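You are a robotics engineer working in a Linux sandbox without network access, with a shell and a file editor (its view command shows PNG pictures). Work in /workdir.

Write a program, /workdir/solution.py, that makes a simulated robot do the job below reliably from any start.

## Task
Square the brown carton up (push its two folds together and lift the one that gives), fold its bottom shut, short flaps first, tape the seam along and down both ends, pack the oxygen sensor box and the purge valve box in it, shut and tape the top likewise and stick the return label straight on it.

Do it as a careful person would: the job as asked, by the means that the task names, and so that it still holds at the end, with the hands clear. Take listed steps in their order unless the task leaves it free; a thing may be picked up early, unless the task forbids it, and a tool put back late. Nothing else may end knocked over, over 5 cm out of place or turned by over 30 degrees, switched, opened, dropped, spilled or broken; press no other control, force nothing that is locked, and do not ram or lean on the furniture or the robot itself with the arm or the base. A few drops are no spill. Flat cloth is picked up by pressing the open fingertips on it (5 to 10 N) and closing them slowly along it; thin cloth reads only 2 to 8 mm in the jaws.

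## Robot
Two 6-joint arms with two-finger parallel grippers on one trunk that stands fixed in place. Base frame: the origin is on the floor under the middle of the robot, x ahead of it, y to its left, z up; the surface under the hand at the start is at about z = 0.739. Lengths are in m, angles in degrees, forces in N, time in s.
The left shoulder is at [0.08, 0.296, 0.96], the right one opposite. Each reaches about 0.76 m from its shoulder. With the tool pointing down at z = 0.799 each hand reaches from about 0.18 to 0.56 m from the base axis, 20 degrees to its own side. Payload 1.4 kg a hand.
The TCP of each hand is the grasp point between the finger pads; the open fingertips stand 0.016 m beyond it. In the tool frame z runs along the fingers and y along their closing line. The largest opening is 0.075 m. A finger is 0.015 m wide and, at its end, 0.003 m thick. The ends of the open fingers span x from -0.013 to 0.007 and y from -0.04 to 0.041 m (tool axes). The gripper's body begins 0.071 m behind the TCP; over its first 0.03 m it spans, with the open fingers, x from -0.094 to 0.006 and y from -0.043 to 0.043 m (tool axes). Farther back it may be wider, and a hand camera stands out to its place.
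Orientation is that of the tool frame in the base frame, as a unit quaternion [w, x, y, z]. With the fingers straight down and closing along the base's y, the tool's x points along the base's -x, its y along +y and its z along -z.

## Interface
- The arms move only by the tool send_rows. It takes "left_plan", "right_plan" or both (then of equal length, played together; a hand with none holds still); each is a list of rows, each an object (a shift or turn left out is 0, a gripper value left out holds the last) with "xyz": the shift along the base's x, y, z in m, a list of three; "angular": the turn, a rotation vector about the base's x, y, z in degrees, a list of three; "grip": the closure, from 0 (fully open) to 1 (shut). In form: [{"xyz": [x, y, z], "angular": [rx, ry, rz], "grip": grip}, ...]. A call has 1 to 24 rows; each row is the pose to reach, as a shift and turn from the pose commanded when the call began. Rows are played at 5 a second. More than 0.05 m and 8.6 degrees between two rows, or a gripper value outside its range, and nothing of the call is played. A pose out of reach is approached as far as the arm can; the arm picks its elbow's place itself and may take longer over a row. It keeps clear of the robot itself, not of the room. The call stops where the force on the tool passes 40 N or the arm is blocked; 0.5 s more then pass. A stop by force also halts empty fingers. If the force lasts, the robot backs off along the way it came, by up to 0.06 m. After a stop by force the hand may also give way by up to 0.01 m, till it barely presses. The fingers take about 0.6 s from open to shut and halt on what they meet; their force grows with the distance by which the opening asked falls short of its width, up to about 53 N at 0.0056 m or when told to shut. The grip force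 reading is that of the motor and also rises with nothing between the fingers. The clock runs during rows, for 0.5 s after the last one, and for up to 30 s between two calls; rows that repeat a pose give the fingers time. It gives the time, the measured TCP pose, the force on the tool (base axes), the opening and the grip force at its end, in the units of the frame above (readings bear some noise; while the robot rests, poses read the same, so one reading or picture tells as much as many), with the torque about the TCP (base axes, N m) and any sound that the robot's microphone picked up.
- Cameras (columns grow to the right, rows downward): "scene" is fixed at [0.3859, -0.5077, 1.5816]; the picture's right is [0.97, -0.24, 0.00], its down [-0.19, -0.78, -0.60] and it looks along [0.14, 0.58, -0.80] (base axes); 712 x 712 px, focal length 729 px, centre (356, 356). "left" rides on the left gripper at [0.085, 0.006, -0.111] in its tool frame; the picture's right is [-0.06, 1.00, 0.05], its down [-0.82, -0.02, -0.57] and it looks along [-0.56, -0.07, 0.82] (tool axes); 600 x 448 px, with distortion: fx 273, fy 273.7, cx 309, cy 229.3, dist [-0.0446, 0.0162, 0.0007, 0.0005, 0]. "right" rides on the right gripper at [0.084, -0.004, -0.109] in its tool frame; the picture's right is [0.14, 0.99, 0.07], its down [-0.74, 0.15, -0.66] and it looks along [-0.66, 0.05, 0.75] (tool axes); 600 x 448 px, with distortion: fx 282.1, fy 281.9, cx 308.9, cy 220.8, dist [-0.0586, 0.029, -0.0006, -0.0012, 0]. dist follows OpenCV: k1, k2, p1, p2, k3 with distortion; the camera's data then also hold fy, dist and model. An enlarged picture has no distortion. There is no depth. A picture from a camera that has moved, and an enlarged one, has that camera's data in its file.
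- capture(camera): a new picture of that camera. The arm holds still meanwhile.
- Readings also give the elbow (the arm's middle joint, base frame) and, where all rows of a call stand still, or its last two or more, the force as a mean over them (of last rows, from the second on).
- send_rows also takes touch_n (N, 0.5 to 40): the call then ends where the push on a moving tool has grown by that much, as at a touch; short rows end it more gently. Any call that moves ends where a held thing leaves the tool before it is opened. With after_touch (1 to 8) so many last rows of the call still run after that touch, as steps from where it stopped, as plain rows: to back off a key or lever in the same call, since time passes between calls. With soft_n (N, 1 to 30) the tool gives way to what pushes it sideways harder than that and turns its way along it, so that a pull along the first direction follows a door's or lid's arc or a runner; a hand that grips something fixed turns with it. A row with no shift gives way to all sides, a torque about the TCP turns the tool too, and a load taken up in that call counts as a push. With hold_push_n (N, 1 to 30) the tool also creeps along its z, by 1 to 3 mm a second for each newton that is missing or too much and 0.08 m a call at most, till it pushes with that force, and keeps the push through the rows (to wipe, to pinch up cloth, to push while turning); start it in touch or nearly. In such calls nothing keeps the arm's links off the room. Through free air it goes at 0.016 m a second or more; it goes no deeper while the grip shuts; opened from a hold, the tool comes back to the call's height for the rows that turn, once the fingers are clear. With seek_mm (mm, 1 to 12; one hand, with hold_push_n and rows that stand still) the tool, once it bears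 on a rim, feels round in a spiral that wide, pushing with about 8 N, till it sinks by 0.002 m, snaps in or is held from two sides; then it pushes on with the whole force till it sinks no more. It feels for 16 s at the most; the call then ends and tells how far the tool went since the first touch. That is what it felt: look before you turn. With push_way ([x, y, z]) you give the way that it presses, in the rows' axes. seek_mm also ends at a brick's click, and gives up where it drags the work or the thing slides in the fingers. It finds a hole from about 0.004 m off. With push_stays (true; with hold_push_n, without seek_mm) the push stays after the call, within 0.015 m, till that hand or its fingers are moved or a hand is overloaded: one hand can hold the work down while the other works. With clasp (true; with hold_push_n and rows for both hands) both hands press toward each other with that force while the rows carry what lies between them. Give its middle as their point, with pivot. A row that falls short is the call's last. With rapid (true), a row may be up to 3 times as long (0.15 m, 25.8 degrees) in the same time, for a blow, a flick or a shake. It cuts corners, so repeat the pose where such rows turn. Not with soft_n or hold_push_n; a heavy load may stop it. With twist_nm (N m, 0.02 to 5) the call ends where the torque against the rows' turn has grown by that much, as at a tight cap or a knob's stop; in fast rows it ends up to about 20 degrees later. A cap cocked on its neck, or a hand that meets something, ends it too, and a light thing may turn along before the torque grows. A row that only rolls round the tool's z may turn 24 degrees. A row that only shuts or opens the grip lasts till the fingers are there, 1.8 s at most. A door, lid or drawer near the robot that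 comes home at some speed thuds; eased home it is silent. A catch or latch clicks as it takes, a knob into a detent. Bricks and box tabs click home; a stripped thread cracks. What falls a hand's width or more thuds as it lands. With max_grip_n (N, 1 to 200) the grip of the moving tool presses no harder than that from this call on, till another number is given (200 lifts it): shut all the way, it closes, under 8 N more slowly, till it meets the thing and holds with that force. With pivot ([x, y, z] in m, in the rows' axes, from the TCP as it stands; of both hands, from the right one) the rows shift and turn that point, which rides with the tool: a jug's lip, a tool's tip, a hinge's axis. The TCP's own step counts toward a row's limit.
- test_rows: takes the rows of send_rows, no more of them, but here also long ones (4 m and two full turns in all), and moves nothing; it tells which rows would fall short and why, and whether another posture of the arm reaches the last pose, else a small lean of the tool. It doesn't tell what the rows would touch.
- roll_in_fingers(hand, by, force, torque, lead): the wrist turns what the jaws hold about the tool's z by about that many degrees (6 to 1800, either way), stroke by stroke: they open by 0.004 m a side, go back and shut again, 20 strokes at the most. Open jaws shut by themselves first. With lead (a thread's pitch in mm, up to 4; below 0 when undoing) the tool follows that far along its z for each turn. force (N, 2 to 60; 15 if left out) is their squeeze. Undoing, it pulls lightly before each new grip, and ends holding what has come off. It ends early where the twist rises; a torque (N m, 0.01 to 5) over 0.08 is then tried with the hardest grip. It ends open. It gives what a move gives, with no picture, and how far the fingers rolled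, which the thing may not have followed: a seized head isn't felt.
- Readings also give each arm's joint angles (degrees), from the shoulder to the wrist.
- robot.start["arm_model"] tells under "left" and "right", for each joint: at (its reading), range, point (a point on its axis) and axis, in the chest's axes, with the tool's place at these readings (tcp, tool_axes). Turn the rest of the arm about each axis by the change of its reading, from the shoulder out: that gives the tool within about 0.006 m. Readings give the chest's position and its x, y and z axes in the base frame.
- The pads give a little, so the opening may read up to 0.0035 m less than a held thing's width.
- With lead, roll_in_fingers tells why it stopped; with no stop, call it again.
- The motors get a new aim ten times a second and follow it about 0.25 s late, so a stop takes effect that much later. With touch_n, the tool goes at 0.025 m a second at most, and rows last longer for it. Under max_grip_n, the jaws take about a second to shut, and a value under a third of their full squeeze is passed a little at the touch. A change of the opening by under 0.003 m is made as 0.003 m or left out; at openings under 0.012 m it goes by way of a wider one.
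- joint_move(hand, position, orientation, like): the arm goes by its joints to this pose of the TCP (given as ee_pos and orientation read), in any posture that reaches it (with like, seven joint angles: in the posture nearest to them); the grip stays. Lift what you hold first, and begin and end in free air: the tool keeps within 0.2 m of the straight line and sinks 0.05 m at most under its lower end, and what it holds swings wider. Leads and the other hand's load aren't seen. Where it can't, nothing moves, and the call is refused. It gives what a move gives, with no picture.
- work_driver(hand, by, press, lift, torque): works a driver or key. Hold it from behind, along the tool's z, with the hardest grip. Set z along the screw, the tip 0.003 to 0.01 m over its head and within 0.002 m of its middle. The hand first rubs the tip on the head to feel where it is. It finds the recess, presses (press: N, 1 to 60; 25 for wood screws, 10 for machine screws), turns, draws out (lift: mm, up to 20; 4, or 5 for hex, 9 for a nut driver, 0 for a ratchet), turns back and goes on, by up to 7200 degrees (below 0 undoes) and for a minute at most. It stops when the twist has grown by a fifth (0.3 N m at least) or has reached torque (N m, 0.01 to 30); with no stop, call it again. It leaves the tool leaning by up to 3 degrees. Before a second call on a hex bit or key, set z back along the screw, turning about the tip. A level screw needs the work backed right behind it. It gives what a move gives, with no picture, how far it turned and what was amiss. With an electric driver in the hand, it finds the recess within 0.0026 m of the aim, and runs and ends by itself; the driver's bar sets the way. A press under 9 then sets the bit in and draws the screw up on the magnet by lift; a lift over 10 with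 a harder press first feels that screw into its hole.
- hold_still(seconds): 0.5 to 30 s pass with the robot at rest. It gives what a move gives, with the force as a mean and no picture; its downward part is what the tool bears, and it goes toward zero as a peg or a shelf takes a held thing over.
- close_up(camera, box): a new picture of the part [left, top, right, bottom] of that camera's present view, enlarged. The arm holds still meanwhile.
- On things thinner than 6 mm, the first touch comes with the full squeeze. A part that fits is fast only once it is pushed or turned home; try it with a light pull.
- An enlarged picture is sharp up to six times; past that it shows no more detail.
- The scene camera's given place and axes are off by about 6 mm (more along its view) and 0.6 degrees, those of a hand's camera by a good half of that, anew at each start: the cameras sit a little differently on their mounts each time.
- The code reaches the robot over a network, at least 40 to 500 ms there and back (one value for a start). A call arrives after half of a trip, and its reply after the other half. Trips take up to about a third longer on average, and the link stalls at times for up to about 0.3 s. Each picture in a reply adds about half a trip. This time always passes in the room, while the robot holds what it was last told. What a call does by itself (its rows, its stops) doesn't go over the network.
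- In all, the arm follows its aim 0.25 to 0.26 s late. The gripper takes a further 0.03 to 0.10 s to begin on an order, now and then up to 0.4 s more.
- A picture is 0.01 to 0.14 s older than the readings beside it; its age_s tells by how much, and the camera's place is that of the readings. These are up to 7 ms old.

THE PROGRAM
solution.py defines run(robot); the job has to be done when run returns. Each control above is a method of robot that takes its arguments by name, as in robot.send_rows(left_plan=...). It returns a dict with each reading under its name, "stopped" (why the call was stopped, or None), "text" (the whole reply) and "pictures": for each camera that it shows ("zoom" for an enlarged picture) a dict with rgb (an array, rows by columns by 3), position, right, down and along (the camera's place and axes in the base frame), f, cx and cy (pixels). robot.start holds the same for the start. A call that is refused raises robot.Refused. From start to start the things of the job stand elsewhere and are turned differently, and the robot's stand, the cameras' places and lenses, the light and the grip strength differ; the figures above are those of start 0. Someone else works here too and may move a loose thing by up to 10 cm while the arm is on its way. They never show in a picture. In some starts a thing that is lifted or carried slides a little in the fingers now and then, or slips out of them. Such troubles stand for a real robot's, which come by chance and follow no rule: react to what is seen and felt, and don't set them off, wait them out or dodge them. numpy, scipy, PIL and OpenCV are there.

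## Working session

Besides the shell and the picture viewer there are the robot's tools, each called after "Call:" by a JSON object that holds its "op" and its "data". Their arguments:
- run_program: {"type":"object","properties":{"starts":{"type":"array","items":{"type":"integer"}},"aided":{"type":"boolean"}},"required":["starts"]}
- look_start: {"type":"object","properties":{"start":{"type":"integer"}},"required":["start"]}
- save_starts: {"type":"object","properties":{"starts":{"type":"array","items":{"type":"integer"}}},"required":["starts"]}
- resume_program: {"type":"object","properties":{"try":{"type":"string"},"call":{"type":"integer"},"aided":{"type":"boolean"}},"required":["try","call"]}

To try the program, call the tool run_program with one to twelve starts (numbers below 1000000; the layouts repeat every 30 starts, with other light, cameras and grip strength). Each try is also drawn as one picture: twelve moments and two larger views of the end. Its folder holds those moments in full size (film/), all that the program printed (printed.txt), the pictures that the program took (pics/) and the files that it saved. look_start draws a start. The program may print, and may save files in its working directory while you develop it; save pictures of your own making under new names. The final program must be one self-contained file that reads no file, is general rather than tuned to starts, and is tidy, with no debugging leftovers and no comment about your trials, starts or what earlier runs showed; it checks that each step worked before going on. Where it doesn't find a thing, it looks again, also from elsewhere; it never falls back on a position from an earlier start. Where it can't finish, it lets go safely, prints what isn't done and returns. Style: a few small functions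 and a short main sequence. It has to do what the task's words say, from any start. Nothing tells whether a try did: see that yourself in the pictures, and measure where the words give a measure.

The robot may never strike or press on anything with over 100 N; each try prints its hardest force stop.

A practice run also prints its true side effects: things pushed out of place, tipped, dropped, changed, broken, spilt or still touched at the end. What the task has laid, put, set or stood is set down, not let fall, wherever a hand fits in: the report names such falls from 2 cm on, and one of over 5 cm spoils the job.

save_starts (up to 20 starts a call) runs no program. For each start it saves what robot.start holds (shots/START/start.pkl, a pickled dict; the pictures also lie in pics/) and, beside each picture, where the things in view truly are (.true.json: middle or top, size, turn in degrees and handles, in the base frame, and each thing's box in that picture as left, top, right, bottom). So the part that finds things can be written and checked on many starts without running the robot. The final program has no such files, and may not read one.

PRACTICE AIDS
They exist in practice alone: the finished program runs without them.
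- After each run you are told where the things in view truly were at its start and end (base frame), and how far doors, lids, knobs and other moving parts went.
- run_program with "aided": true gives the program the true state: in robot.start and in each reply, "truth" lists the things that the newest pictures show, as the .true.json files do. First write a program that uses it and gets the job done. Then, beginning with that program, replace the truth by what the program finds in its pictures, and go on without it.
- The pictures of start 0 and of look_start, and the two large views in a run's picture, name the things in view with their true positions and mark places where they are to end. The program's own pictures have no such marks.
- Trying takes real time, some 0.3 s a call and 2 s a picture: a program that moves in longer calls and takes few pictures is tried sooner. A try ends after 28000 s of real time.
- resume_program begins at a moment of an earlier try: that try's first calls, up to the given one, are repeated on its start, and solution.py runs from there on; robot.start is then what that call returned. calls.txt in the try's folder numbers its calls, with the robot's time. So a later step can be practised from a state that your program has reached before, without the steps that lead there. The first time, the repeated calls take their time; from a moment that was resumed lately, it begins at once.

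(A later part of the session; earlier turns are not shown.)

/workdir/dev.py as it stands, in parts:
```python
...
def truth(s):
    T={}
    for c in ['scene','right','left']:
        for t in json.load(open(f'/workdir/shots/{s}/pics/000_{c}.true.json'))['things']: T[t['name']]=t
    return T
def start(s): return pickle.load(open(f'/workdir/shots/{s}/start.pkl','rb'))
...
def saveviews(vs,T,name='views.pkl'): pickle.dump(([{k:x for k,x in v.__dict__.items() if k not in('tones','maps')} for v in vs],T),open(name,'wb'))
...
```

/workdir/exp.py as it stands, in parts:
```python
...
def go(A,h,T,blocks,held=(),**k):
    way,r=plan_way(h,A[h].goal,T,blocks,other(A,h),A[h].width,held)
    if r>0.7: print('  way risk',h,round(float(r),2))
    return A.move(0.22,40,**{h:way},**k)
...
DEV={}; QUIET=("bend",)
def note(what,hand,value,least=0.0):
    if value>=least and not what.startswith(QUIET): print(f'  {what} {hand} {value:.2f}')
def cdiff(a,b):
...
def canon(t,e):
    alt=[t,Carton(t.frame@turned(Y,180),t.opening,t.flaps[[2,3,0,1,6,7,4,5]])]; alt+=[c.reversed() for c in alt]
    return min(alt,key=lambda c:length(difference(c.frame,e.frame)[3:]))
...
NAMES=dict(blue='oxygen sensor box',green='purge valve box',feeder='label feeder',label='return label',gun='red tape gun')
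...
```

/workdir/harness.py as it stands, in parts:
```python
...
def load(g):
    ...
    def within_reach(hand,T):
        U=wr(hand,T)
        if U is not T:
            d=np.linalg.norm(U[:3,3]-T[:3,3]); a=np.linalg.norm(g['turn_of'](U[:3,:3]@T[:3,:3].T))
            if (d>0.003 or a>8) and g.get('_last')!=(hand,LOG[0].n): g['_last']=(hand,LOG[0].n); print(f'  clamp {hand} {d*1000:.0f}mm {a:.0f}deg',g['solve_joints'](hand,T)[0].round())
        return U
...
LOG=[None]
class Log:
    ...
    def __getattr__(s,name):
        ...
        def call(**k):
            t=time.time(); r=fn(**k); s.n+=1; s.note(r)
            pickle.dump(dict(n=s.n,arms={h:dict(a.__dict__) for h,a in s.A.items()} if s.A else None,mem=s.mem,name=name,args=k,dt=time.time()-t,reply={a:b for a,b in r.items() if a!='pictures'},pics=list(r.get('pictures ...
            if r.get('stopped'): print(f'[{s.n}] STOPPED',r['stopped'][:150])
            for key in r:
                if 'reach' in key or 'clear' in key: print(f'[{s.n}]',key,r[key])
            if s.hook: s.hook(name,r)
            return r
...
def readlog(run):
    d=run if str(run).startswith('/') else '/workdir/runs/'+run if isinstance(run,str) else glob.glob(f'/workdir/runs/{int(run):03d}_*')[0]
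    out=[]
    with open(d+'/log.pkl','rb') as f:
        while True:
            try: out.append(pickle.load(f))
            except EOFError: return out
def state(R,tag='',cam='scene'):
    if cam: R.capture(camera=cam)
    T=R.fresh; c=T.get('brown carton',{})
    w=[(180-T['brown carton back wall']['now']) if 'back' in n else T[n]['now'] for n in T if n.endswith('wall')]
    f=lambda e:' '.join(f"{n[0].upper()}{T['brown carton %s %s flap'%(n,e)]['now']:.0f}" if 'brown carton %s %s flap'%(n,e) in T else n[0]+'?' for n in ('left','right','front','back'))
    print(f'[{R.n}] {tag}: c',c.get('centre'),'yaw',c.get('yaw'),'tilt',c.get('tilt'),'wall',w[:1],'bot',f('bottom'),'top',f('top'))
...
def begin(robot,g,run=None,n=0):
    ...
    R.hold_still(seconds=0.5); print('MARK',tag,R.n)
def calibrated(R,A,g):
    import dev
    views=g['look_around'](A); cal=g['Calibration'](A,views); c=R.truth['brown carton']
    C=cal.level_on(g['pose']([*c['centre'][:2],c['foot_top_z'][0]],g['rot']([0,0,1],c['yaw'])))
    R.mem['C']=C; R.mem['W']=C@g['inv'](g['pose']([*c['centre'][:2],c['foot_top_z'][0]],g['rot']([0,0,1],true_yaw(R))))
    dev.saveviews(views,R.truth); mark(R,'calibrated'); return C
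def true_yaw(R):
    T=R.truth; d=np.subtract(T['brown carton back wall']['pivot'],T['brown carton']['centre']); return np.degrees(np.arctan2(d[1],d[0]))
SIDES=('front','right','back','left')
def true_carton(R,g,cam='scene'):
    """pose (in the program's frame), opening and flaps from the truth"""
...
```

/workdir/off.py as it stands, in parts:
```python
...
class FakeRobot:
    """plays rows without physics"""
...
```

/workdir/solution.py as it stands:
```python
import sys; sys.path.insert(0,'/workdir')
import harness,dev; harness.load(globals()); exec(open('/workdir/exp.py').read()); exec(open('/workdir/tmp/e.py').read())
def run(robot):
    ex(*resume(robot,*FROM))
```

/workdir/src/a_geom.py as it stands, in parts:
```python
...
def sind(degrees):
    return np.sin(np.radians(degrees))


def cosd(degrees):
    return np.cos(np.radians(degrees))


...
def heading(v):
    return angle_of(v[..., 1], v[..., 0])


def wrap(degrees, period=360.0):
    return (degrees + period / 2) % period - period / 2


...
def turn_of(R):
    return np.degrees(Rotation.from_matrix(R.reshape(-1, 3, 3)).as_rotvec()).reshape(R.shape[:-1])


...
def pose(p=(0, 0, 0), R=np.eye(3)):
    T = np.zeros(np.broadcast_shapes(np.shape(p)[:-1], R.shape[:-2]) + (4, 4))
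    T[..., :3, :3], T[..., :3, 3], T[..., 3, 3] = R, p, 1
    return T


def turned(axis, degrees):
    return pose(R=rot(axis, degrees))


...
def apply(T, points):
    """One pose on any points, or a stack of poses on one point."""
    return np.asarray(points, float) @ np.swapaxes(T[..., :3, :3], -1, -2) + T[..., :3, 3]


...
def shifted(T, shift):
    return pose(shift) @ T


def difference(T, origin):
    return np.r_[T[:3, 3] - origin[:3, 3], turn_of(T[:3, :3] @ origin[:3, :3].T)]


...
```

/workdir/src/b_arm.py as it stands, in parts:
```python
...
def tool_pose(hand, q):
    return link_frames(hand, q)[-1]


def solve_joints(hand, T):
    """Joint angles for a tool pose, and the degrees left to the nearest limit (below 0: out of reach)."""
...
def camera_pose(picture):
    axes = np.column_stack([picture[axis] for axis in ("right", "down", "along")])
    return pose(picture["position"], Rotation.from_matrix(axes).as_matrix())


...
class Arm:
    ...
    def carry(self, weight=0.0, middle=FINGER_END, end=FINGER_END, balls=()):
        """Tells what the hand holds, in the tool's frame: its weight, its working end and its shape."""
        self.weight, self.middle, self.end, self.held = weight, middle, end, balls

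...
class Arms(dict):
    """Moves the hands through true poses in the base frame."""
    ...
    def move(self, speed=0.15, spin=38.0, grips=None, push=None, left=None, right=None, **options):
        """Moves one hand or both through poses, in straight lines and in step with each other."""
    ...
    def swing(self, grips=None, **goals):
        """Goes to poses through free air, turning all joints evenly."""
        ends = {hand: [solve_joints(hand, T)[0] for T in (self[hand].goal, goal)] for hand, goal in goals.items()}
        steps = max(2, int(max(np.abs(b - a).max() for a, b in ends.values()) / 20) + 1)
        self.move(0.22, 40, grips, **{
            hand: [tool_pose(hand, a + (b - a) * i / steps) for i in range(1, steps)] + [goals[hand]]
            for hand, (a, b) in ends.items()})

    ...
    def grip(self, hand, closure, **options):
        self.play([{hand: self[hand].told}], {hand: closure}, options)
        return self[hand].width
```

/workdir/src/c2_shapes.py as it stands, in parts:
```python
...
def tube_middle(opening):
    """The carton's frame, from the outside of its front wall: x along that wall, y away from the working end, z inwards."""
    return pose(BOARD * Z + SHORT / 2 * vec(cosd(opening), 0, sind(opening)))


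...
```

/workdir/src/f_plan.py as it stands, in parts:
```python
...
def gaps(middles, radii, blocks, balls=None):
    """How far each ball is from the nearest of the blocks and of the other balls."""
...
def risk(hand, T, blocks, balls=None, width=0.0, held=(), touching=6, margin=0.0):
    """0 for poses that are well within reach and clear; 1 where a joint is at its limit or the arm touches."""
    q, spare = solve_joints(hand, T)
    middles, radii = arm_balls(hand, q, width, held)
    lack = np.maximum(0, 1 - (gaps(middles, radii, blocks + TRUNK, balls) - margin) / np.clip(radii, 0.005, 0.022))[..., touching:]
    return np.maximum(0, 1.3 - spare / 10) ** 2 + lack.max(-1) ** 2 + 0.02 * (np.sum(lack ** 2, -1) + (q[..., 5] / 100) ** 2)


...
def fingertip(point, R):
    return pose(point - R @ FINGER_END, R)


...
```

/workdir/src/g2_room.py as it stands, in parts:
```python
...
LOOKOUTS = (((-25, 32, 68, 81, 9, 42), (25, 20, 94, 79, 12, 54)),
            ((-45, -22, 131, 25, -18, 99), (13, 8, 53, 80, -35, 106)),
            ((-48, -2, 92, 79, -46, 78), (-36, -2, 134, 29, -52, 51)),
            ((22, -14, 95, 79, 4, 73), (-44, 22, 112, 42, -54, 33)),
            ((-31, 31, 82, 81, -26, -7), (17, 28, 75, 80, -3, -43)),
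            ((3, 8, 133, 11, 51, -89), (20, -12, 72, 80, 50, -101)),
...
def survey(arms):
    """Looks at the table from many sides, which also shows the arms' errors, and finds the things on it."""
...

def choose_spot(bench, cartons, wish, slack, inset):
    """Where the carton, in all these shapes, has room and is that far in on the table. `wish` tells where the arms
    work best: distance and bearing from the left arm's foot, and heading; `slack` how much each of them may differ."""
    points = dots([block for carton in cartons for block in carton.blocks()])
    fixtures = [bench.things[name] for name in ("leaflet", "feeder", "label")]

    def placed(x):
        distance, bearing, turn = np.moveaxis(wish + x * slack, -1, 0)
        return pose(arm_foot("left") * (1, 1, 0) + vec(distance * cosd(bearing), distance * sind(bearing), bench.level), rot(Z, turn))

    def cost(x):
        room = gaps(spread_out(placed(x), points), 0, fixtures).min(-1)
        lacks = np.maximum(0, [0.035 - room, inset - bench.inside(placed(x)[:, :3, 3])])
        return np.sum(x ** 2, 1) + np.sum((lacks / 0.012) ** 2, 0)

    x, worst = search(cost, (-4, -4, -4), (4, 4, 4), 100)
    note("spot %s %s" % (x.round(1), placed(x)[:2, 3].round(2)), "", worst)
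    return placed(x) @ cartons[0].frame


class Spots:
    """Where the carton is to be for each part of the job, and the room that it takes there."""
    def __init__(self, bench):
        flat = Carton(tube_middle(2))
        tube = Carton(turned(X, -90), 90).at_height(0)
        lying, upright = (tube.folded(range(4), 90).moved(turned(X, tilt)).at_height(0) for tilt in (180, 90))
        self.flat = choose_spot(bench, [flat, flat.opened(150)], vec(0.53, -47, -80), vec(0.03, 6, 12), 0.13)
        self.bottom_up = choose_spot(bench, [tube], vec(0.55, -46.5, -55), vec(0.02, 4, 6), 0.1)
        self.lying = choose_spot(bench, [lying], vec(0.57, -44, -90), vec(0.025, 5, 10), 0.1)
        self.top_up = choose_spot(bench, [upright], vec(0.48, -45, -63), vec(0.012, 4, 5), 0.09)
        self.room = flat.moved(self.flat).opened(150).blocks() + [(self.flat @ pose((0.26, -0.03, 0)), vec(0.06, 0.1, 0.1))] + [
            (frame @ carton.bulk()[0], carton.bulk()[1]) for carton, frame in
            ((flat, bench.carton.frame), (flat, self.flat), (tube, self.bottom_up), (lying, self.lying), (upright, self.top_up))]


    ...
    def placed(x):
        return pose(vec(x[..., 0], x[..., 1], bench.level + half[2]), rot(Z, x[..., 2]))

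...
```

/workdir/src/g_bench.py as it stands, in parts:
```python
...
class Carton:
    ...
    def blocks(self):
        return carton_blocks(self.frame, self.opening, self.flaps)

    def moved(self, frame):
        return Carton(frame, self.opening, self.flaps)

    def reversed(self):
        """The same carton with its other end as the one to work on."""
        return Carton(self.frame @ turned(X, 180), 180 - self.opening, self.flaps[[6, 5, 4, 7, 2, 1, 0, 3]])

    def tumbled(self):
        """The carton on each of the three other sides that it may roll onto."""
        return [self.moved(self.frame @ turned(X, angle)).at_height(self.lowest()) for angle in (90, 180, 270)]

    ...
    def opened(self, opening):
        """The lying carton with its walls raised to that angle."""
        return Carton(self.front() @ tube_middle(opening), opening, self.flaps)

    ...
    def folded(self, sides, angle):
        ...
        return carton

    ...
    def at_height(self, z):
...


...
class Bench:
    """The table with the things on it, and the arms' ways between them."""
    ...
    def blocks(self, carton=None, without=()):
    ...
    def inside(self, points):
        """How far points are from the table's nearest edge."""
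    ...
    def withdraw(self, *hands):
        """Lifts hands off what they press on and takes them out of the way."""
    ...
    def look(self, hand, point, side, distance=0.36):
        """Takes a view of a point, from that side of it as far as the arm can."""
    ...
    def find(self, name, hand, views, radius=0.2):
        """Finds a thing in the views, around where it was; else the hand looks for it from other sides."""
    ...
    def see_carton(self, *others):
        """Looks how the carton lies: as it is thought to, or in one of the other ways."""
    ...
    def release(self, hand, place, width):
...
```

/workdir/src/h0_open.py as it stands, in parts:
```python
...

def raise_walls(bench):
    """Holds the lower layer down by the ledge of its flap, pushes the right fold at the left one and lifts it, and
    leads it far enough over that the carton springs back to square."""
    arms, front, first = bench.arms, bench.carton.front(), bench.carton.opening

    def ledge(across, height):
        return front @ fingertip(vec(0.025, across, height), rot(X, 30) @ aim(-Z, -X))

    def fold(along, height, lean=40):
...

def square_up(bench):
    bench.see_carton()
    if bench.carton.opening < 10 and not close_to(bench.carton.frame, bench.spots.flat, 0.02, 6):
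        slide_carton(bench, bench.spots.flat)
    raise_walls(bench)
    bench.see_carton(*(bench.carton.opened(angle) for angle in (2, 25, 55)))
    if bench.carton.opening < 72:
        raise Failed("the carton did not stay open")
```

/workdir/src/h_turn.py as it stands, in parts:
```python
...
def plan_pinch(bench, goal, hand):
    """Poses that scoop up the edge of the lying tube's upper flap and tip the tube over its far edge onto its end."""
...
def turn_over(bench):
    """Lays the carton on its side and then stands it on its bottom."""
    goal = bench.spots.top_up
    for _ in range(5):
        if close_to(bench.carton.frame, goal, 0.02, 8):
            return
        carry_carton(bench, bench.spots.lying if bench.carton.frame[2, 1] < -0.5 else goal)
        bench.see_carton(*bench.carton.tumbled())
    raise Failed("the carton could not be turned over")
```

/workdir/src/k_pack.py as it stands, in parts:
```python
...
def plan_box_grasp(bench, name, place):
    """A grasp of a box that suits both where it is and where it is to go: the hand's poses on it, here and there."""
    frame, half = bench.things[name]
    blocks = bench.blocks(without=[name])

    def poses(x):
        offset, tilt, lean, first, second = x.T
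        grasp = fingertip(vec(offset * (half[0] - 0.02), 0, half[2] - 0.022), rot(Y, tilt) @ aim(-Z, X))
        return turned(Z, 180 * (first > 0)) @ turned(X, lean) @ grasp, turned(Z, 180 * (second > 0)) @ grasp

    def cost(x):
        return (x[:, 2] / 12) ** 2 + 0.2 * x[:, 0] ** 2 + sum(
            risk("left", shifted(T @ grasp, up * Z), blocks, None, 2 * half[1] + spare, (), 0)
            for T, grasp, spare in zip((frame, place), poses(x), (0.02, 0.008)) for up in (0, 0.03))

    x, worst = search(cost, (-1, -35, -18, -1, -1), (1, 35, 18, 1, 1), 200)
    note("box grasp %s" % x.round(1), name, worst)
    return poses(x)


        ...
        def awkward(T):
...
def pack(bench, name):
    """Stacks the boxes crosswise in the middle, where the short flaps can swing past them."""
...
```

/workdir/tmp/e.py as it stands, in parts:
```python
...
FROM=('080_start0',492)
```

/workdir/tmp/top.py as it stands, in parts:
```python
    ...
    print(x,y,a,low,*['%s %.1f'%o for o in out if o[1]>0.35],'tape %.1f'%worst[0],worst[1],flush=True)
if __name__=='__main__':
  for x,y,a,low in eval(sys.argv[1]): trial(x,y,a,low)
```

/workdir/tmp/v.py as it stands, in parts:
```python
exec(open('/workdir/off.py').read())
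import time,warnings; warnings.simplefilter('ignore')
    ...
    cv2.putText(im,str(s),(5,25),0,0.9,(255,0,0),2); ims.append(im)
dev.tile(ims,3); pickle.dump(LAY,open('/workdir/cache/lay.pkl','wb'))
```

```bash
cd /workdir && python3 - <<'E'
p='/workdir/src/h_turn.py'; s=open(p).read()
s=s.replace('''    goal = bench.spots.top_up
    for _ in''','''    goal = bench.spots.top_up
    if bench.carton.flaps[FRONT] > 45:
        bench.carton = bench.carton.reversed()
    for _ in''').replace("bench.carton.frame[2, 1] < -0.5 else goal","bench.carton.frame[2, 1] > 0.5 else goal")
open(p,'w').write(s)
p='/workdir/src/g2_room.py'; s=open(p).read()
s=s.replace("lying, upright = (tube.folded(range(4), 90).moved(turned(X, tilt)).at_height(0) for tilt in (180, 90))","lying, upright = (Carton(turned(X, tilt), 90, np.repeat((0, 90), 4)).at_height(0) for tilt in (0, -90))")
open(p,'w').write(s)
E
cat > src/m_main.py <<'E'


# ------------------------------------------------------------------- the job

STEPS = (("setting the boxes aside", clear_boxes),
         ("laying the tape gun ready", park_gun),
         ("squaring the carton up", square_up),
         ("standing it on its end", stand_on_end),
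         ("folding the bottom's short flaps", fold_short_flaps),
         ("shutting and taping the bottom", shut_and_tape),
         ("turning the carton over", turn_over),
         ("packing the purge valve box", lambda bench: pack(bench, "green")),
         ("packing the oxygen sensor box", lambda bench: pack(bench, "blue")),
         ("folding the top's short flaps", fold_short_flaps),
         ("shutting and taping the top", shut_and_tape),
         ("sticking the label on", stick_label),
         ("putting the tape gun back", return_gun))


def let_go(bench):
    """Frees both hands: what they still hold goes back to where it was, and what they have lost is looked for."""
    arms, lost = bench.arms, {}
    for hand, arm in arms.items():
        arms.move(**{hand: arm.goal})
        if hand in bench.loads and arms.grip(hand, 1) < 0.01:
            name, grasp = lost[hand] = bench.loads[hand]
            under = (arm.goal @ inv(grasp) - bench.things[name][0])[:3, 3] * (1, 1, 0)
            bench.release(hand, shifted(bench.things[name][0], under), 0.03)
        elif hand not in bench.loads:
            arm.carry()
            arms.grip(hand, 0.6)
        arms.move(**{hand: shifted(arm.goal @ pose(-0.04 * Z), 0.02 * Z)})
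    for hand, (name, grasp) in list(bench.loads.items()):
        place, half = bench.things[name]
        bench.go(hand, shifted(place @ grasp, 0.05 * Z))
        arms.move(0.06, **{hand: place @ grasp})
        bench.release(hand, place, 0.07)
        arms.move(**{hand: shifted(place @ grasp, 0.07 * Z)})
    bench.withdraw(*HANDS)
    for hand, (name, _) in lost.items():
        bench.find(name, hand, [], 0.35)


def attempt(bench, step):
    """Does a step; where that goes wrong, frees the hands, looks at the carton and begins it again."""
    for tries_left in (3, 2, 1, 0):
        try:
            return step(bench)
        except Failed as trouble:
            print("Trouble:", trouble)
            let_go(bench)
            if not tries_left:
                raise
            bench.see_carton(*bench.carton.tumbled())


def run(robot):
    steps = list(STEPS)
    try:
        bench = survey(Arms(robot))
        while steps:
            attempt(bench, steps[0][1])
            print("Done:", steps.pop(0)[0])
        bench.withdraw(*HANDS)
    except (Failed, robot.Refused) as trouble:
        print(f"Stopped: {trouble}. Not done:", ", ".join(name for name, _ in steps))
E
cat > whole.py <<'E'
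"""dry run of the whole job on recorded layouts: whole.py first last layouts..."""
import os; os.environ['OMP_NUM_THREADS']=os.environ['OPENBLAS_NUM_THREADS']='1'
exec(open('/workdir/off.py').read())
import time
LAY=pickle.load(open('/workdir/cache/lay.pkl','rb')); OUT=[]
LIM={'way':0.9,'spot':0,'place':0,'fold':3,'brace':1.5,'box grasp':1.5,'rise':2,'clasp':2,'pinch [':1,'slide':2,'label':1,'beside':0.7}
def note(what,hand,value,least=0):
    for k,l in LIM.items():
        if what.startswith(k) and value>=l: OUT.append(f"{what if k in('spot','place','label') else k} {hand[:2]} {value:.1f}")
def probe(*a): pass
probe_thing=probe_tape=probe
Bench.find=lambda *a:None
Bench.see_carton=lambda s,*a:[s.look(h,s.carton.frame[:3,3],vec(*SIDES[0])+0.5*SIDE[h]*Y,0.4) for h in HANDS]
View=lambda *a:None
def _take(s,name,hand,grasp,width,force): s.loads[hand]=name,grasp; s.arms.grip(hand,1-width/0.075)
Bench.take=_take
def bench_of(s):
    C,things,E=LAY[s]; st=dev.start(s); R=FakeRobot(st); A=R.A=Arms(R)
    for h in HANDS: A[h].mount=inv(A[h].read)@camera_pose(st['pictures'][h])
    A.swing(dict(left=1,right=1),**{h:tool_pose(h,vec(*q)) for h,q in zip(HANDS,LOOKOUTS[-1])})
    B=Bench(A,C,E); B.things=dict(things)
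    B.things['leaflet']=things['leaflet'][0]@turned(Y,-60)@pose((0.15,0,-0.02)),vec(0.15,0.22,0.02)
    B.things['feeder']=things['label'][0]@pose((0.026,0,-FEEDER[2])),FEEDER; B.spots=Spots(B); return B
if __name__=='__main__':
  for s in map(int,sys.argv[2:]):
    t0=time.time(); OUT.clear(); B=bench_of(s)
    for k,(name,step) in enumerate(STEPS[:int(sys.argv[1])]):
        OUT.append(f'#{k}')
        try: step(B)
        except Failed as e: OUT.append(f'FAILED {e}')
    print(s,'; '.join(OUT).replace('; #',' #').replace('  ',' '),'%.0fs %d calls'%(time.time()-t0,B.arms.robot.n),flush=True)
E
sed -i "s/print(f'  clamp {hand} {d\*1000:.0f}mm {a:.0f}deg',g\['solve_joints'\](hand,T)\[0\].round())/(g['OUT'].append if 'OUT' in g else print)(f'clamp {hand[0]} {d*1000:.0f}mm {a:.0f}deg')/" harness.py; python3 whole.py 13 0
```

```text
0 spot [ 0.1 -0.2 0.1] [ 0.42 -0.1 ] 0.1; spot [-0. 0. -0.] [ 0.44 -0.1 ] 0.0; spot [-0. 0. -0.] [ 0.47 -0.1 ] 0.0; spot [-0. 0. -0.] [ 0.4 -0.04] 0.0 #0; place [ 0.38 0.4 56.59] gr 0.2 #1; place [ 0.47 -0.61 27.25] gu 0.3 #2; clamp r 0mm 10deg; clamp r 0mm 8deg; way ri 3.8 #3; pinch [ le 1.7 #4 #5 #6 #7 #8 #9 #10 #11 #12 17s 416 calls
```

```bash
cd /workdir && cat > tmp/w.py <<'E'
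__name__='x'; exec(open('/workdir/whole.py').read())
B=bench_of(0); B.things={}; z=B.level; G=B.spots.bottom_up
def note(w,h,v,l=0): global last; last=v
print('front-wall centre; cells: spare ledge/fold/wall(min 45..135), scoop cost')
for a in (-100,-85,-70,-55):
  print('heading',a,' y=0,-0.06,-0.12,-0.18,-0.24')
  for x in (0.37,0.42,0.47,0.52):
    o=[]
    for y in (0,-0.06,-0.12,-0.18,-0.24):
        front=pose((x,y,z),rot(Z,a))
        ledge=lambda v,h:front@fingertip(vec(0.025,v,h),rot(X,30)@aim(-Z,-X))
        fold=lambda u,h,lean=40:front@fingertip(vec(u,-0.035,h),rot(Y,lean)@aim(-Z,-Y))
        def wall(t): u,_,h=vec(0.117,0,BOARD)+rot(Y,-t)@(0.165,0,-BOARD); return fold(u,h,55)
        B.carton=Carton(front@tube_middle(88),88); plan_pinch(B,G,'left')
        o.append('%3.0f %3.0f %3.0f %4.1f'%(*[max(-99,v) for v in (solve_joints('left',ledge(-0.13,0.004))[1],solve_joints('right',fold(0.305,0.003))[1],min(solve_joints('right',wall(t))[1] for t in (45,90,135,150)))],min(last,99)))
    print(x,' | '.join(o))
front=pose((0.42,-0.1,z),rot(Z,-80))
for T in [fold(0.305,0.05),fold(0.305,0.003)]+[wall(t) for t in (45,90,135,150)]: print(why('right',T,[]))
E
python3 tmp/w.py
```

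```text
front-wall centre; cells: spare ledge/fold/wall(min 45..135), scoop cost
heading -100  y=0,-0.06,-0.12,-0.18,-0.24
0.37  53  44  34  7.9 |  60  49  30  5.1 |  46  37  17  4.3 |  16  26   5  4.2 | -14  13  -7  4.2
0.42  56  49  33  1.4 |  62  46  30  0.7 |  42  34  16  0.7 |  13  22   3  0.7 | -17   8 -11  0.7
0.47  61  49  33  0.5 |  64  42  28  0.3 |  36  30  13  0.2 |   7  17  -1  0.1 | -22  -4 -20  0.1
0.52  67  48  33  0.1 |  54  36  24  0.1 |  27  23   8  0.1 |  -1   6  -9  0.1 | -29 -15 -29  0.1
heading -85  y=0,-0.06,-0.12,-0.18,-0.24
0.37  58  39  22  6.6 |  41  29  10  6.6 |  11  18  -2  6.6 | -19   4 -14  6.6 | -49 -19 -35  6.6
0.42  59  32  16  1.3 |  36  21   3  1.3 |   7   8  -9  1.3 | -23 -15 -29  1.3 | -52 -23 -38  1.3
0.47  58  21   8  0.6 |  29   9  -7  0.5 |   1 -11 -29  0.4 | -28 -23 -33  0.3 | -57 -42 -37  0.4
0.52  47  -2 -15  0.1 |  20 -14 -22  0.1 |  -8 -27 -27  0.1 | -36 -43 -40  0.1 | -64 -61 -57  0.2
heading -70  y=0,-0.06,-0.12,-0.18,-0.24
0.37  36  11  -6  4.2 |   7  -0 -17  4.2 | -23 -17 -37  4.2 | -53 -22 -40  4.5 | -82 -39 -42  5.8
0.42  31 -10 -27  1.6 |   2 -17 -32  1.6 | -28 -29 -36  1.6 | -57 -43 -40  1.7 | -86 -60 -53  2.5
0.47  22 -32 -31  0.3 |  -6 -41 -38  0.3 | -34 -52 -48  0.3 | -63 -65 -60  0.4 | -92 -80 -74  1.4
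0.52  12 -57 -55  0.1 | -15 -65 -62  0.1 | -43 -75 -71  0.1 | -71 -87 -82  0.2 | -99 -99 -96  1.6
heading -55  y=0,-0.06,-0.12,-0.18,-0.24
0.37   5 -31 -34  3.1 | -24 -36 -37  3.1 | -53 -44 -40  3.2 | -83 -55 -47  4.4 | -99 -68 -59  9.4
0.42  -2 -56 -52  1.0 | -31 -61 -56  1.0 | -59 -68 -62  1.3 | -88 -78 -71  2.9 | -99 -90 -82  7.8
0.47 -12 -81 -77  0.1 | -39 -85 -80  0.1 | -67 -92 -86  0.2 | -95 -99 -94  1.7 | -99 -99 -99  7.8
0.52 -23 -99 -99  0.1 | -50 -99 -99  0.1 | -77 -99 -99  0.2 | -99 -99 -99  2.0 | -99 -99 -99 10.1
[-26  75  38  94 -31 -43] spare -6 
[-26  80  39  88 -31 -43] spare 0 
[-22  69  44 105 -44 -48] spare -17 
[ -9  46  74  85 -51 -31] spare 3 
[  7  39  95  49 -55  -4] spare 33 
[ 11  42 100  37 -55   2] spare 33 
```

```bash
cd /workdir && python3 - <<'E'
p='/workdir/src/h0_open.py'; s=open(p).read()
a=s.index('def raise_walls'); b=s.index('def square_up')
s=s[:a]+'''def on_ledge(front, across, height):
    return front @ fingertip(vec(0.025, across, height), rot(X, 30) @ aim(-Z, -X))


def at_fold(front, along, height, lean=40):
    return front @ fingertip(vec(along, -0.035, height), rot(Y, lean) @ aim(-Z, -Y))


def on_wall(front, angle):
    along, _, height = vec(0.117, 0, BOARD) + rot(Y, -angle) @ (0.165, 0, -BOARD)
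    return at_fold(front, along, height, np.interp(angle, (45, 90), (40, 55)))


def opening_risk(front):
    return risk("left", on_ledge(front, -0.13, 0.004), []) + risk("right", at_fold(front, 0.305, 0.03), []) \\
        + risk("right", on_wall(front, 45), [])


def raise_walls(bench):
    """Holds the lower layer down by the ledge of its flap, pushes the right fold at the left one and lifts it, and
    leads it far enough over that the carton springs back to square."""
    arms, front = bench.arms, bench.carton.front()
    bench.go("left", on_ledge(front, -0.15, 0.04), 1)
    bench.go("right", at_fold(front, 0.305, 0.03), 1)
    arms.move(0.06, left=on_ledge(front, -0.15, 0.006), right=at_fold(front, 0.305, 0.003))
    arms.move(0.03, left=on_ledge(front, -0.129, 0.006))
    arms.move(0.005, push=dict(left=-12 * Z), left=on_ledge(front, -0.13, 0.004))
    note("pinned %s" % (1000 * apply(inv(front), arms["left"].tip())).round(1), "", 0)
    arms.move(0.03, right=at_fold(front, 0.283, 0.003))
    for angles in ((5,), (10, 20, 30, 45)):
        arms.move(0.03, push=dict(right=-3 * front[:3, 0]),
                  right=[at_fold(front, 0.115 + SHORT * cosd(a), SHORT * sind(a) - 0.003) for a in angles])
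    probe("raised", bench.carton.opened(45))
    arms.move(0.12, right=[on_wall(front, angle) for angle in range(45, 156, 5)])
    probe("over", bench.carton.opened(135))
    arms.move(0.12, right=[on_wall(front, angle) for angle in range(145, 40, -10)])
    bench.carton = bench.carton.opened(85)
    arms.move(left=on_ledge(front, -0.13, 0.006))
    arms.move(left=on_ledge(front, -0.17, 0.03))


'''+s[b:]
open(p,'w').write(s)
p='/workdir/src/g2_room.py'; s=open(p).read()
s=s.replace("def choose_spot(bench, cartons, wish, slack, inset):","def choose_spot(bench, cartons, wish, slack, inset, awkward=lambda frames: 0):")
s=s.replace("return np.sum(x ** 2, 1) + np.sum((lacks / 0.012) ** 2, 0)","return np.sum(x ** 2, 1) + np.sum((lacks / 0.012) ** 2, 0) + 5 * awkward(placed(x))")
s=s.replace("[flat, flat.opened(150)], vec(0.53, -47, -80), vec(0.03, 6, 12), 0.13)","[flat, flat.opened(136)], vec(0.56, -41, -98), vec(0.07, 10, 12), 0.14, opening_risk)").replace(".opened(150).blocks()",".opened(136).blocks()")
s=s.replace('''note("spot %s %s" % (x.round(1), placed(x)[:2, 3].round(2)), "", worst)''','''note("spot %.2f %.2f %.0f g%.0f i%.0f" % (*placed(x)[:2, 3], heading(placed(x)[:3, 0]), 1000 * gaps(apply(placed(x), points), 0, fixtures).min(), 1000 * bench.inside(placed(x)[:3, 3])), "", worst)''')
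open(p,'w').write(s)
E
(python3 whole.py 13 0 1 2 3 4 5 7 8 > tmp/c1.txt 2>&1 &); python3 whole.py 13 9 10 11 14 15 16 18 > tmp/c2.txt 2>&1; sleep 25; cat tmp/c1.txt tmp/c2.txt | sed 's/spot //g'
```

```text
0 0.49 -0.07 -99 g52 i201 0.0; 0.44 -0.10 -55 g164 i153 0.0; 0.47 -0.10 -90 g171 i184 0.0; 0.40 -0.04 -63 g143 i117 0.0 #0; place [ 0.38 0.4 56.59] gr 0.2 #1; place [ 0.48 -0.6 28.6 ] gu 0.3 #2 #3 #4 #5 #6 #7 #8 #9 #10 #11 #12 17s 414 calls
1 0.43 -0.21 -106 g9 i206 9.4; 0.43 -0.10 -55 g33 i190 0.2; 0.44 -0.13 -89 g32 i204 0.9; 0.40 -0.04 -63 g34 i152 0.0 #0; place [ 0.38 0.18 22.85] bl 0.0; place [ 0.49  0.29 -44.65] gr 0.3 #1; place [ 0.36 -0.72 9.35] gu 0.2 #2 #3 #4 #5 #6 #7 #8 #9 #10 #11 #12 17s 422 calls
2 0.44 -0.20 -105 g28 i179 3.2; 0.44 -0.10 -55 g74 i181 0.0; 0.47 -0.10 -89 g36 i208 0.0; 0.40 -0.04 -63 g76 i143 0.0 #0; place [ 0.47 0.21 71.58] gr 0.1 #1; place [ 0.46 -0.63 23.99] gu 0.1; way ri 1.4 #2 #3 #4 #5 #6 #7 #8 #9 #10 #11; label grasp [-31.  50.  -0.3] 1.6 #12 18s 417 calls
3 0.42 -0.06 -89 g11 i178 6.7; 0.43 -0.11 -55 g33 i197 0.2; 0.46 -0.10 -89 g34 i229 0.1; 0.40 -0.04 -63 g34 i153 0.0 #0; place [0.39 0.21 1.53] bl 0.1; place [ 0.53  0.24 -85.05] gr 0.7 #1; place [ 0.36 -0.65 19.93] gu 0.1 #2 #3; pinch [ le 1.3 #4 #5 #6 #7 #8 #9 #10 #11 #12 15s 421 calls
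4 0.46 -0.09 -99 g35 i178 0.1; 0.44 -0.10 -55 g134 i157 0.0; 0.47 -0.10 -90 g114 i188 0.0; 0.40 -0.04 -63 g118 i126 0.0 #0; place [ 0.4  0.39 10.09] bl 0.2 #1; place [ 0.48 -0.6 28.95] gu 0.2 #2 #3; pinch [ le 1.0 #4 #5 #6 #7 #8 #9 #10 #11 #12 16s 415 calls
5 0.48 -0.09 -100 g34 i177 0.1; 0.44 -0.10 -55 g172 i140 0.0; 0.47 -0.10 -90 g139 i171 0.0; 0.40 -0.04 -63 g162 i97 0.0 #0; place [ 0.4  0.35 44.24] bl 0.3 #1; place [ 0.46 -0.61 26.12] gu 0.1 #2 #3 #4 #5 #6 #7 #8 #9 #10 #11 #12 16s 416 calls
7 0.44 -0.22 -110 g31 i138 4.2; 0.44 -0.10 -55 g81 i138 0.0; 0.47 -0.10 -90 g43 i168 0.0; 0.40 -0.04 -63 g87 i101 0.0 #0; place [ 0.41 0.26 38.31] bl 0.3 #1; place [ 0.44 -0.65 21.02] gu 0.2 #2 #3 #4; way ri 1.6 #5 #6 #7; box grasp gr 1.9 #8 #9 #10 #11 #12 18s 425 calls
8 0.43 -0.25 -117 g17 i169 9.3; 0.42 -0.12 -54 g32 i133 0.6; 0.43 -0.12 -86 g32 i148 1.1; 0.39 -0.05 -63 g33 i91 0.3 #0; place [ 0.4  0.19 12.41] gr 0.1 #1; place [ 0.41 -0.68 17.18] gu 0.1; way ri 1.4 #2 #3 #4 #5 #6 #7 #8 #9 #10 #11 #12 18s 421 calls
9 0.46 -0.21 -107 g29 i136 3.8; 0.44 -0.10 -55 g100 i112 0.0; 0.47 -0.10 -90 g60 i144 0.0; 0.42 -0.03 -63 g84 i86 0.5 #0; place [ 0.46  0.21 -12.64] gr 0.2; place [ 0.49  0.32 -12.35] bl 0.4 #1; place [ 0.37 -0.72 9.54] gu 0.4 #2 #3 #4; way ri 0.9 #5 #6 #7 #8 #9 #10 #11 #12 16s 434 calls
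10 0.42 -0.04 -86 g11 i134 6.5; 0.44 -0.10 -55 g34 i158 0.0; 0.46 -0.10 -89 g35 i184 0.1; 0.40 -0.04 -63 g44 i115 0.0 #0; place [0.45 0.25 3.9 ] gr 0.2; place [ 0.56  0.29 -64.15] bl 2.2 #1; place [ 0.43 -0.63 21.73] gu 0.1 #2 #3 #4; way ri 1.2 #5 #6 #7 #8 #9 #10 #11 #12 16s 433 calls
11 0.49 -0.11 -94 g28 i128 1.8; 0.46 -0.09 -55 g85 i96 0.6; 0.47 -0.10 -90 g115 i107 0.0; 0.46 -0.00 -63 g55 i71 8.5 #0; place [ 0.51  0.22 -21.68] bl 0.4; place [ 0.54  0.3 -21.7 ] gr 4.0 #1; place [ 0.42 -0.67 18.7 ] gu 0.1 #2 #3 #4; way ri 1.3 #5 #6 #7; box grasp gr 1.6 #8 #9 #10; beside le 1.3 #11 #12 17s 433 calls
14 0.44 -0.20 -105 g28 i219 3.1; 0.42 -0.12 -54 g32 i189 0.8; 0.46 -0.11 -90 g34 i236 0.1; 0.36 -0.07 -63 g27 i134 2.7 #0; place [ 0.4  0.25 14.16] gr 0.2; place [ 0.52  0.32 -62.26] bl 0.6 #1; place [ 0.37 -0.71 11.01] gu 0.2; way ri 1.4 #2 #3 #4 #5 #6 #7 #8 #9 #10 #11 #12 17s 426 calls
15 0.45 -0.14 -103 g33 i158 1.0; 0.44 -0.10 -55 g92 i144 0.0; 0.47 -0.10 -90 g98 i174 0.0; 0.40 -0.04 -63 g143 i97 0.0 #0; place [ 0.42 0.33 44.67] bl 0.3 #1; place [ 0.43 -0.66 20.63] gu 0.1 #2 #3 #4 #5 #6 #7 #8 #9 #10 #11 #12 16s 419 calls
16 0.44 -0.12 -98 g36 i186 0.6; 0.44 -0.10 -55 g66 i191 0.0; 0.47 -0.10 -90 g92 i223 0.0; 0.40 -0.04 -63 g79 i157 0.0 #0; place [ 0.45 0.32 18.71] gr 0.2 #1; place [ 0.44 -0.64 22.21] gu 0.2 #2 #3 #4 #5 #6 #7 #8 #9 #10 #11 #12 17s 413 calls
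18 0.42 -0.07 -87 g33 i149 1.5; 0.44 -0.10 -55 g115 i168 0.0; 0.47 -0.10 -90 g69 i198 0.0; 0.40 -0.04 -63 g119 i120 0.0 #0; place [ 0.47  0.33 -19.87] bl 0.2 #1; place [ 0.48 -0.59 29.73] gu 0.1 #2 #3; pinch [ le 1.1 #4 #5 #6 #7; box grasp gr 1.7 #8 #9 #10 #11 #12 18s 415 calls
```

```bash
cd /workdir && cat > full.py <<'E'
# development wrapper for whole runs; exec'd by solution.py after FROM, UNTIL are set
import harness,dev,time,pickle,traceback,builtins,glob,shutil
harness.load(globals()); _NAMES=NAMES; exec(open('/workdir/exp.py').read()); TRUE=NAMES; NAMES=_NAMES
TRACE=open('trace.txt','a'); DEV['step']=0
def tr(*a): builtins.print(f"{DEV['step']}[{harness.LOG[0].n}]",*a,file=TRACE,flush=True)
def print(*a):
    tr(*a)
    if str(a[0]).startswith(('Trouble','Stopped')): builtins.print(f"{DEV['step']}[{harness.LOG[0].n}]",' '.join(map(str,a))[:110])
harness.print=tr
def note(what,hand,value,least=0.0):
    if value>=least: tr(f'{what} {hand} {value:.2f}')
def probe(tag,expect=None):
    R=DEV['R']
    if not R.truth: return tr(tag,DEV['B'].carton.frame[:3,3],'%.0f'%heading(DEV['B'].carton.frame[:3,0]),'open %.0f'%DEV['B'].carton.opening,DEV['B'].carton.flaps.round().astype(int))
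    try:
        e=expect or DEV['B'].carton; t=canon(Carton(*harness.true_carton(R,globals(),None if tag=='seen' else 'scene')),e); d=difference(t.frame,e.frame)
        tr(f"{tag}: off {(d[:3]*1000).round().astype(int)} {d[3:].round().astype(int)} open {t.opening:.0f}/{e.opening:.0f} flaps {t.flaps[:4].round().astype(int)}",e.flaps[:4].round().astype(int) if tag=='seen' else '')
    except Exception as x: tr(tag,'no truth')
def probe_thing(k):
    R=DEV['R']; t=R.truth and R.fresh.get(TRUE[k])
    if t and k in DEV['B'].things:
        d=inv(DEV['B'].things[k][0])@R.mem['W']@pose(t['centre'],rot(Z,t['yaw']+90*(k=='label'))); tr(k,'off',(1000*d[:3,3]).round().astype(int),'%.0f'%wrap(heading(d[:3,0]),180),'tilt',t['tilt'])
    elif t: tr(k,t['centre'],t['yaw'],t['tilt'])
def probe_survey(B,views):
    R=DEV['R']; DEV['B']=B; dev.saveviews(views,R.truth)
    if R.truth:
        c=R.truth['brown carton']; R.mem['C']=C=B.carton.front(); R.mem['W']=C@inv(pose([*c['centre'][:2],c['foot_top_z'][0]],rot(Z,harness.true_yaw(R))))
        tr('calibrated',(1000*(C[:3,3]-[*c['centre'][:2],c['foot_top_z'][0]])).round(),turn_of(R.mem['W'][:3,:3]).round(1))
_init=View.__init__
def _keep(s,arms,hand):
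    _init(s,arms,hand)
    if 'B' in DEV: pickle.dump(({k:x for k,x in s.__dict__.items() if k not in('tones','maps')},plain(DEV['B']),DEV['R'].truth and DEV['R'].fresh),open(f"view_{DEV['R'].n}.pkl",'wb'))
View.__init__=_keep
def plain(B): return {k:(v.__dict__ if k in('carton','spots') else v) for k,v in B.__dict__.items() if k!='arms'}
def revive(d,A):
    B=Bench.__new__(Bench); B.__dict__.update(d); B.arms=A; B.carton=Carton(**d['carton']); B.spots=Spots.__new__(Spots); B.spots.__dict__.update(d.get('spots',{})); return B
_run,_attempt=run,attempt
def attempt(B,step):
    k=DEV['step']=[s for _,s in ALL].index(step)
    pickle.dump((DEV['R'].n,plain(B),{h:a.__dict__ for h,a in B.arms.items()}),open(f'step_{k}.pkl','wb')); tr('STEP',ALL[k][0])
    _attempt(B,step)
ALL=STEPS; STEPS=ALL[FROM[1] if FROM else 0:UNTIL]
def run(robot):
    global survey,Arms
    t0=time.time(); shutil.copytree('/workdir/src','src',dirs_exist_ok=True)
    if FROM:
        n,d,arms=pickle.load(open(f'/workdir/runs/{FROM[0]}/step_{FROM[1]}.pkl','rb')); R,A=harness.begin(robot,globals(),FROM[0],n)
        for h in A: A[h].__dict__.update(arms[h]); A[h].note(R.start)
        B=DEV['B']=revive(d,A); survey=lambda arms:B
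    else: R,A=harness.begin(robot,globals())
    DEV['R']=R; Arms=lambda robot:A
    try:
        if FROM and 'prepare' in globals(): prepare(B)
        _run(R)
    except Exception: tr(traceback.format_exc()); builtins.print(traceback.format_exc()[-500:])
    builtins.print('calls',R.n,'%.0f s real'%(time.time()-t0))
E
cat > go.sh <<'E'
#!/bin/bash
# go.sh UNTIL [run step]
F=None; [ -n "$2" ] && F="('$2',$3)" && python3 -c "import pickle;print('call',pickle.load(open('/workdir/runs/$2/step_$3.pkl','rb'))[0])"
printf "import sys; sys.path.insert(0,'/workdir')\nFROM=$F; UNTIL=$1\nexec(open('/workdir/full.py').read())\n$4\n_go=run\ndef run(robot): _go(robot)\n" > /workdir/solution.py
E
chmod +x go.sh; ./go.sh 13; cat solution.py
```

```text
import sys; sys.path.insert(0,'/workdir')
FROM=None; UNTIL=13
exec(open('/workdir/full.py').read())

_go=run
def run(robot): _go(robot)
```

Call:
{"op": "run_program", "data": {"starts": [5], "aided": true}}

```text
start 5: the program ran to its end; ended at 209 s after 114 calls; force stops 0; side effects: ship carton left bottom is still touched; ship carton right bottom is still touched; picture: runs/083_start5/film.png
truly, at the start (base frame, m): brown carton middle [0.525, -0.103, 0.734], turned -85.0 degrees; oxygen sensor box middle [0.386, 0.105, 0.75], turned 95.0 degrees; brown carton inside top [0.481, -0.106, 0.821], turned -85.0 degrees; purge valve box middle [0.492, 0.252, 0.753], turned 134.0 degrees; return label middle [0.642, 0.203, 0.807], turned -101.0 degrees; brown carton left bottom flap middle [0.433, -0.075, 0.741], turned to 0.0 degrees (shut 90.0, open 0.0); brown carton front bottom flap middle [0.432, -0.111, 0.734], turned to 0.0 degrees (shut 90.0, open 0.0); brown carton back bottom flap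 middle [0.447, -0.28, 0.744], turned to 0.0 degrees (shut 90.0, open 0.0); brown carton left wall middle [0.522, -0.068, 0.741], turned to 2.0 degrees (shut 90.0, open 0.0); brown carton right bottom flap middle [0.454, -0.315, 0.737], turned to -0.0 degrees (shut 90.0, open 0.0); brown carton back wall middle [0.54, -0.272, 0.744], turned to 178.0 degrees (shut 90.0, open 0.0); brown carton right wall middle [0.543, -0.307, 0.737], turned to 2.0 degrees (shut 90.0, open 0.0); brown carton left top flap middle [0.612, -0.06, 0.741], turned to 0.0 degrees (shut 90.0, open 0.0); brown carton front top flap middle [0.619, -0.094, 0.734], turned to 0.0 degrees (shut 90.0, open 0.0); label feeder middle [0.668, 0.198, 0.77], turned -101.0 degrees; brown carton back top flap middle [0.634, -0.263, 0.744], turned to 0.0 degrees (shut 90.0, open 0.0)
truly, at the end (base frame, m): brown carton middle [0.354, -0.139, 0.869], turned -48.0 degrees; oxygen sensor box middle [0.408, 0.349, 0.75], turned -138.0 degrees; brown carton inside top [0.418, -0.081, 0.913], turned -48.0 degrees; purge valve box middle [0.492, 0.252, 0.753], turned 134.0 degrees; brown carton right bottom flap middle [0.492, -0.161, 0.953], turned to 30.5 degrees (shut 90.0, open 0.0); brown carton left bottom flap middle [0.36, -0.022, 0.946], turned to 44.9 degrees (shut 90.0, open 0.0); brown carton back bottom flap middle [0.495, -0.036, 0.963], turned to -1.2 degrees (shut 90.0, open 0.0); brown carton right wall middle [0.505, -0.178, 0.869], turned to 83.7 degrees (shut 90.0, open 0.0); brown carton left wall middle [0.343, 0.003, 0.869], turned to 83.7 degrees (shut 90.0, open 0.0); brown carton front bottom flap middle [0.352, -0.14, 0.963], turned to -3.3 degrees (shut 90.0, open 0.0); brown carton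 back wall middle [0.494, -0.037, 0.869], turned to 96.3 degrees (shut 90.0, open 0.0); brown carton right top flap middle [0.505, -0.178, 0.779], turned to 0.1 degrees (shut 90.0, open 0.0); brown carton left top flap middle [0.343, 0.003, 0.779], turned to 0.1 degrees (shut 90.0, open 0.0); brown carton back top flap middle [0.494, -0.037, 0.775], turned to 0.6 degrees (shut 90.0, open 0.0); brown carton front top flap middle [0.354, -0.138, 0.775], turned to 0.9 degrees (shut 90.0, open 0.0); leaflet middle [0.859, -0.147, 0.865], turned -92.0 degrees
truly, parts that move: brown carton left bottom flap turns from 90 (shut) to 0 (open) degrees: 0 at the start, 0 to 44.9 on the way, 44.9 at the end; brown carton front bottom flap turns from 90 (shut) to 0 (open) degrees: 0 at the start, -3.3 to 0.1 on the way, -3.3 at the end; brown carton back bottom flap turns from 90 (shut) to 0 (open) degrees: 0 at the start, -4.5 to 0.8 on the way, -1.2 at the end; brown carton left wall turns from 90 (shut) to 0 (open) degrees: 2 at the start, 2 to 135 on the way, 83.7 at the end; brown carton right bottom flap turns from 90 (shut) to 0 (open) degrees: -0 at the start, -0 to 30.5 on the way, 30.5 at the end; brown carton back wall turns from 90 (shut) to 0 (open) degrees: 178 at the start, 45 to 178 on the way, 96.3 at the end; brown carton right wall turns from 90 (shut) to 0 (open) degrees: 2 at the start, 2 to 135 on the way, 83.7 at the end; brown carton left top flap turns from 90 (shut) to 0 (open) degrees: 0 at the start, 0 to 0.9 on the way, 0.1 at the end
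4[113] Trouble: out of reach
4[114] Stopped: out of reach. Not done: folding the bottom's short flaps, shutting and taping the bottom, turning the
calls 114 254 s real
```

```bash
cd /workdir && cat runs/083_start5/trace.txt | cut -c1-130 | grep -v spot; python3 - <<'E'
import harness
for l in harness.readlog(83)[-2:]: print(l['reply']['text'][:420])
E
```

```text
0[24] calibrated [-7. -4.  0.] [ 0.   0.  -0.3]
0[24] found green 0.95
0[24] green off [1 0 1] -0 tilt 0
0[24] found blue 0.97
0[24] blue off [2 1 1] -0 tilt 0
0[24] found label 0.95
0[24] label off [ 1  0 -2] -0 tilt 0
0[24] found gun 0.75
0[24] gun off [ 0 -2  1] -0 tilt 0
0[24] STEP setting the boxes aside
0[24] place [ 0.4   0.35 41.96] blue 0.25
0[24] box grasp [  0.  -25.    0.    0.4   0.3] blue 0.01
0[26] found blue 0.81
0[26] blue off [1 0 0] -0 tilt 0
0[28] grip 0.0417 blue 40.80
0[29] rise [-0.   -0.    1.11 -2.17 -2.12] left 0.01
0[36] blue off [-1 -1  0] -0 tilt 0
0[36] Done: setting the boxes aside
1[36] STEP laying the tape gun ready
1[36] place [ 0.46 -0.62 26.74] gun 0.15
1[38] found gun 0.85
1[38] gun off [11  0 -4] -0 tilt 0
1[40] grip 0.0220 gun 21.80
1[46] Done: laying the tape gun ready
2[46] STEP squaring the carton up
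2[51] carton 1 0.92
2[51] seen: off [ 0 -1  0] [0 0 0] open 2/2 flaps [0 0 0 0] [0 0 0 0]
2[55] touch [np.float64(2.3), np.float64(4.3)]  0.00
2[62] carton 1 0.95
2[62] seen: off [ 0 -2  0] [0 0 0] open 2/2 flaps [0 0 0 0] [0 0 0 0]
2[68] pinned [  24.8 -132.1    2.3]  0.00
2[72] raised: off [4 2 2] [0 0 0] open 46/45 flaps [0 0 0 0] 
2[74] over: off [ 8 44  1] [0 0 0] open 135/135 flaps [0 0 0 0] 
2[81] carton 1 0.84
2[81] seen: off [0 1 0] [0 0 0] open 75/76 flaps [0 0 0 0] [0 0 0 0]
2[81] Done: squaring the carton up
3[81] STEP standing it on its end
3[81] pinch [-42.5   0.6   0. ] left 0.15
3[84] ready: off [0 1 1] [0 0 0] open 75/76 flaps [0 0 0 0] 
3[86] scooped: off [-1  2  5] [ 0  2 -1] open 75/76 flaps [ 0  0 -1  0] 
3[88] pinched: off [-16   2  24] [ 1 13 -1] open 75/76 flaps [ 0  0 -4  0] 
3[90] turn: off [-71  -6  50] [ 20 -27  -1] open 59/76 flaps [ 0  5 -1  0] 
3[97] carton 1 0.71
3[97] seen: off [1 0 0] [0 0 0] open 67/67 flaps [0 0 1 0] [0 0 0 0]
3[97] Done: standing it on its end
4[97] STEP folding the bottom's short flaps
4[98] fold right 0.98
4[98] brace [ 0.843 -0.143] right 0.76
4[103] pinch right 2.80
4[105] braced: off [-11   4   1] [0 0 5] open 86/67 flaps [ 0 29 -1  0] 
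4[107] bend 4 [1 0 0 0 1 0] [ 3 -4  1  2 -3  1]  0.00
4[108] bend 8 [ 0  0 -1  0  0  0] [ 3 -4  0  3 -3  1]  0.00
4[109] bend 17 [-1  1 -1  0  0  0] [ 2 -3  0  3 -3  1]  0.00
4[110] bend 26 [-1  0  0  0  0  0] [ 1 -3  0  3 -3  1]  0.00
4[111] bend 36 [-1  0  1  0  0  0] [ 0 -3  0  3 -3  1]  0.00
4[112] bend 45 [ 0  0 -1  0 -1  0] [ 0 -3  0  3 -4  1]  0.00
4[113] [113] left hand out of reach, approached as far as the arm can row 1 (row 1: the arm would meet the other arm; short by 0.0
4[113] Trouble: out of reach
4[114] [114] left hand out of reach, approached as far as the arm can row 1 (row 1: the arm would meet the other arm; short by 0.0
4[114] Stopped: out of reach. Not done: folding the bottom's short flaps, shutting and taping the bottom, turning the carton over,
t: 208.5
left_ee_pos: [0.3867, -0.0189, 0.9841]
left_orientation: [0.227, 0.441, 0.862, -0.108]
left_wrist_force: [-2.8, 4.5, 2.9]
left_wrist_torque: [0.0, 0.0, -0.06]
left_grip_width: 0.0
left_grasp_force: 41.3
left_joint angles: [43.6, 23.9, 0.0, 76.7, 50.6, 85.7, -9.4]
left_elbow: [0.1521, 0.2121, 1.2008]
left hand out of reach, approached as far as the arm can: row 1 (row 1: the arm would meet the other arm; shor
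t: 209.3
left_ee_pos: [0.3866, -0.0189, 0.9842]
left_orientation: [0.227, 0.441, 0.862, -0.108]
left_wrist_force: [-2.8, 4.1, 2.7]
left_wrist_torque: [0.04, 0.04, -0.01]
left_grip_width: 0.0
left_grasp_force: 41.7
left_joint angles: [43.6, 23.8, 0.0, 76.7, 50.6, 85.7, -9.4]
left_elbow: [0.152, 0.213, 1.201]
left hand out of reach, approached as far as the arm can: row 1 (row 1: the arm would meet the other arm; short
```

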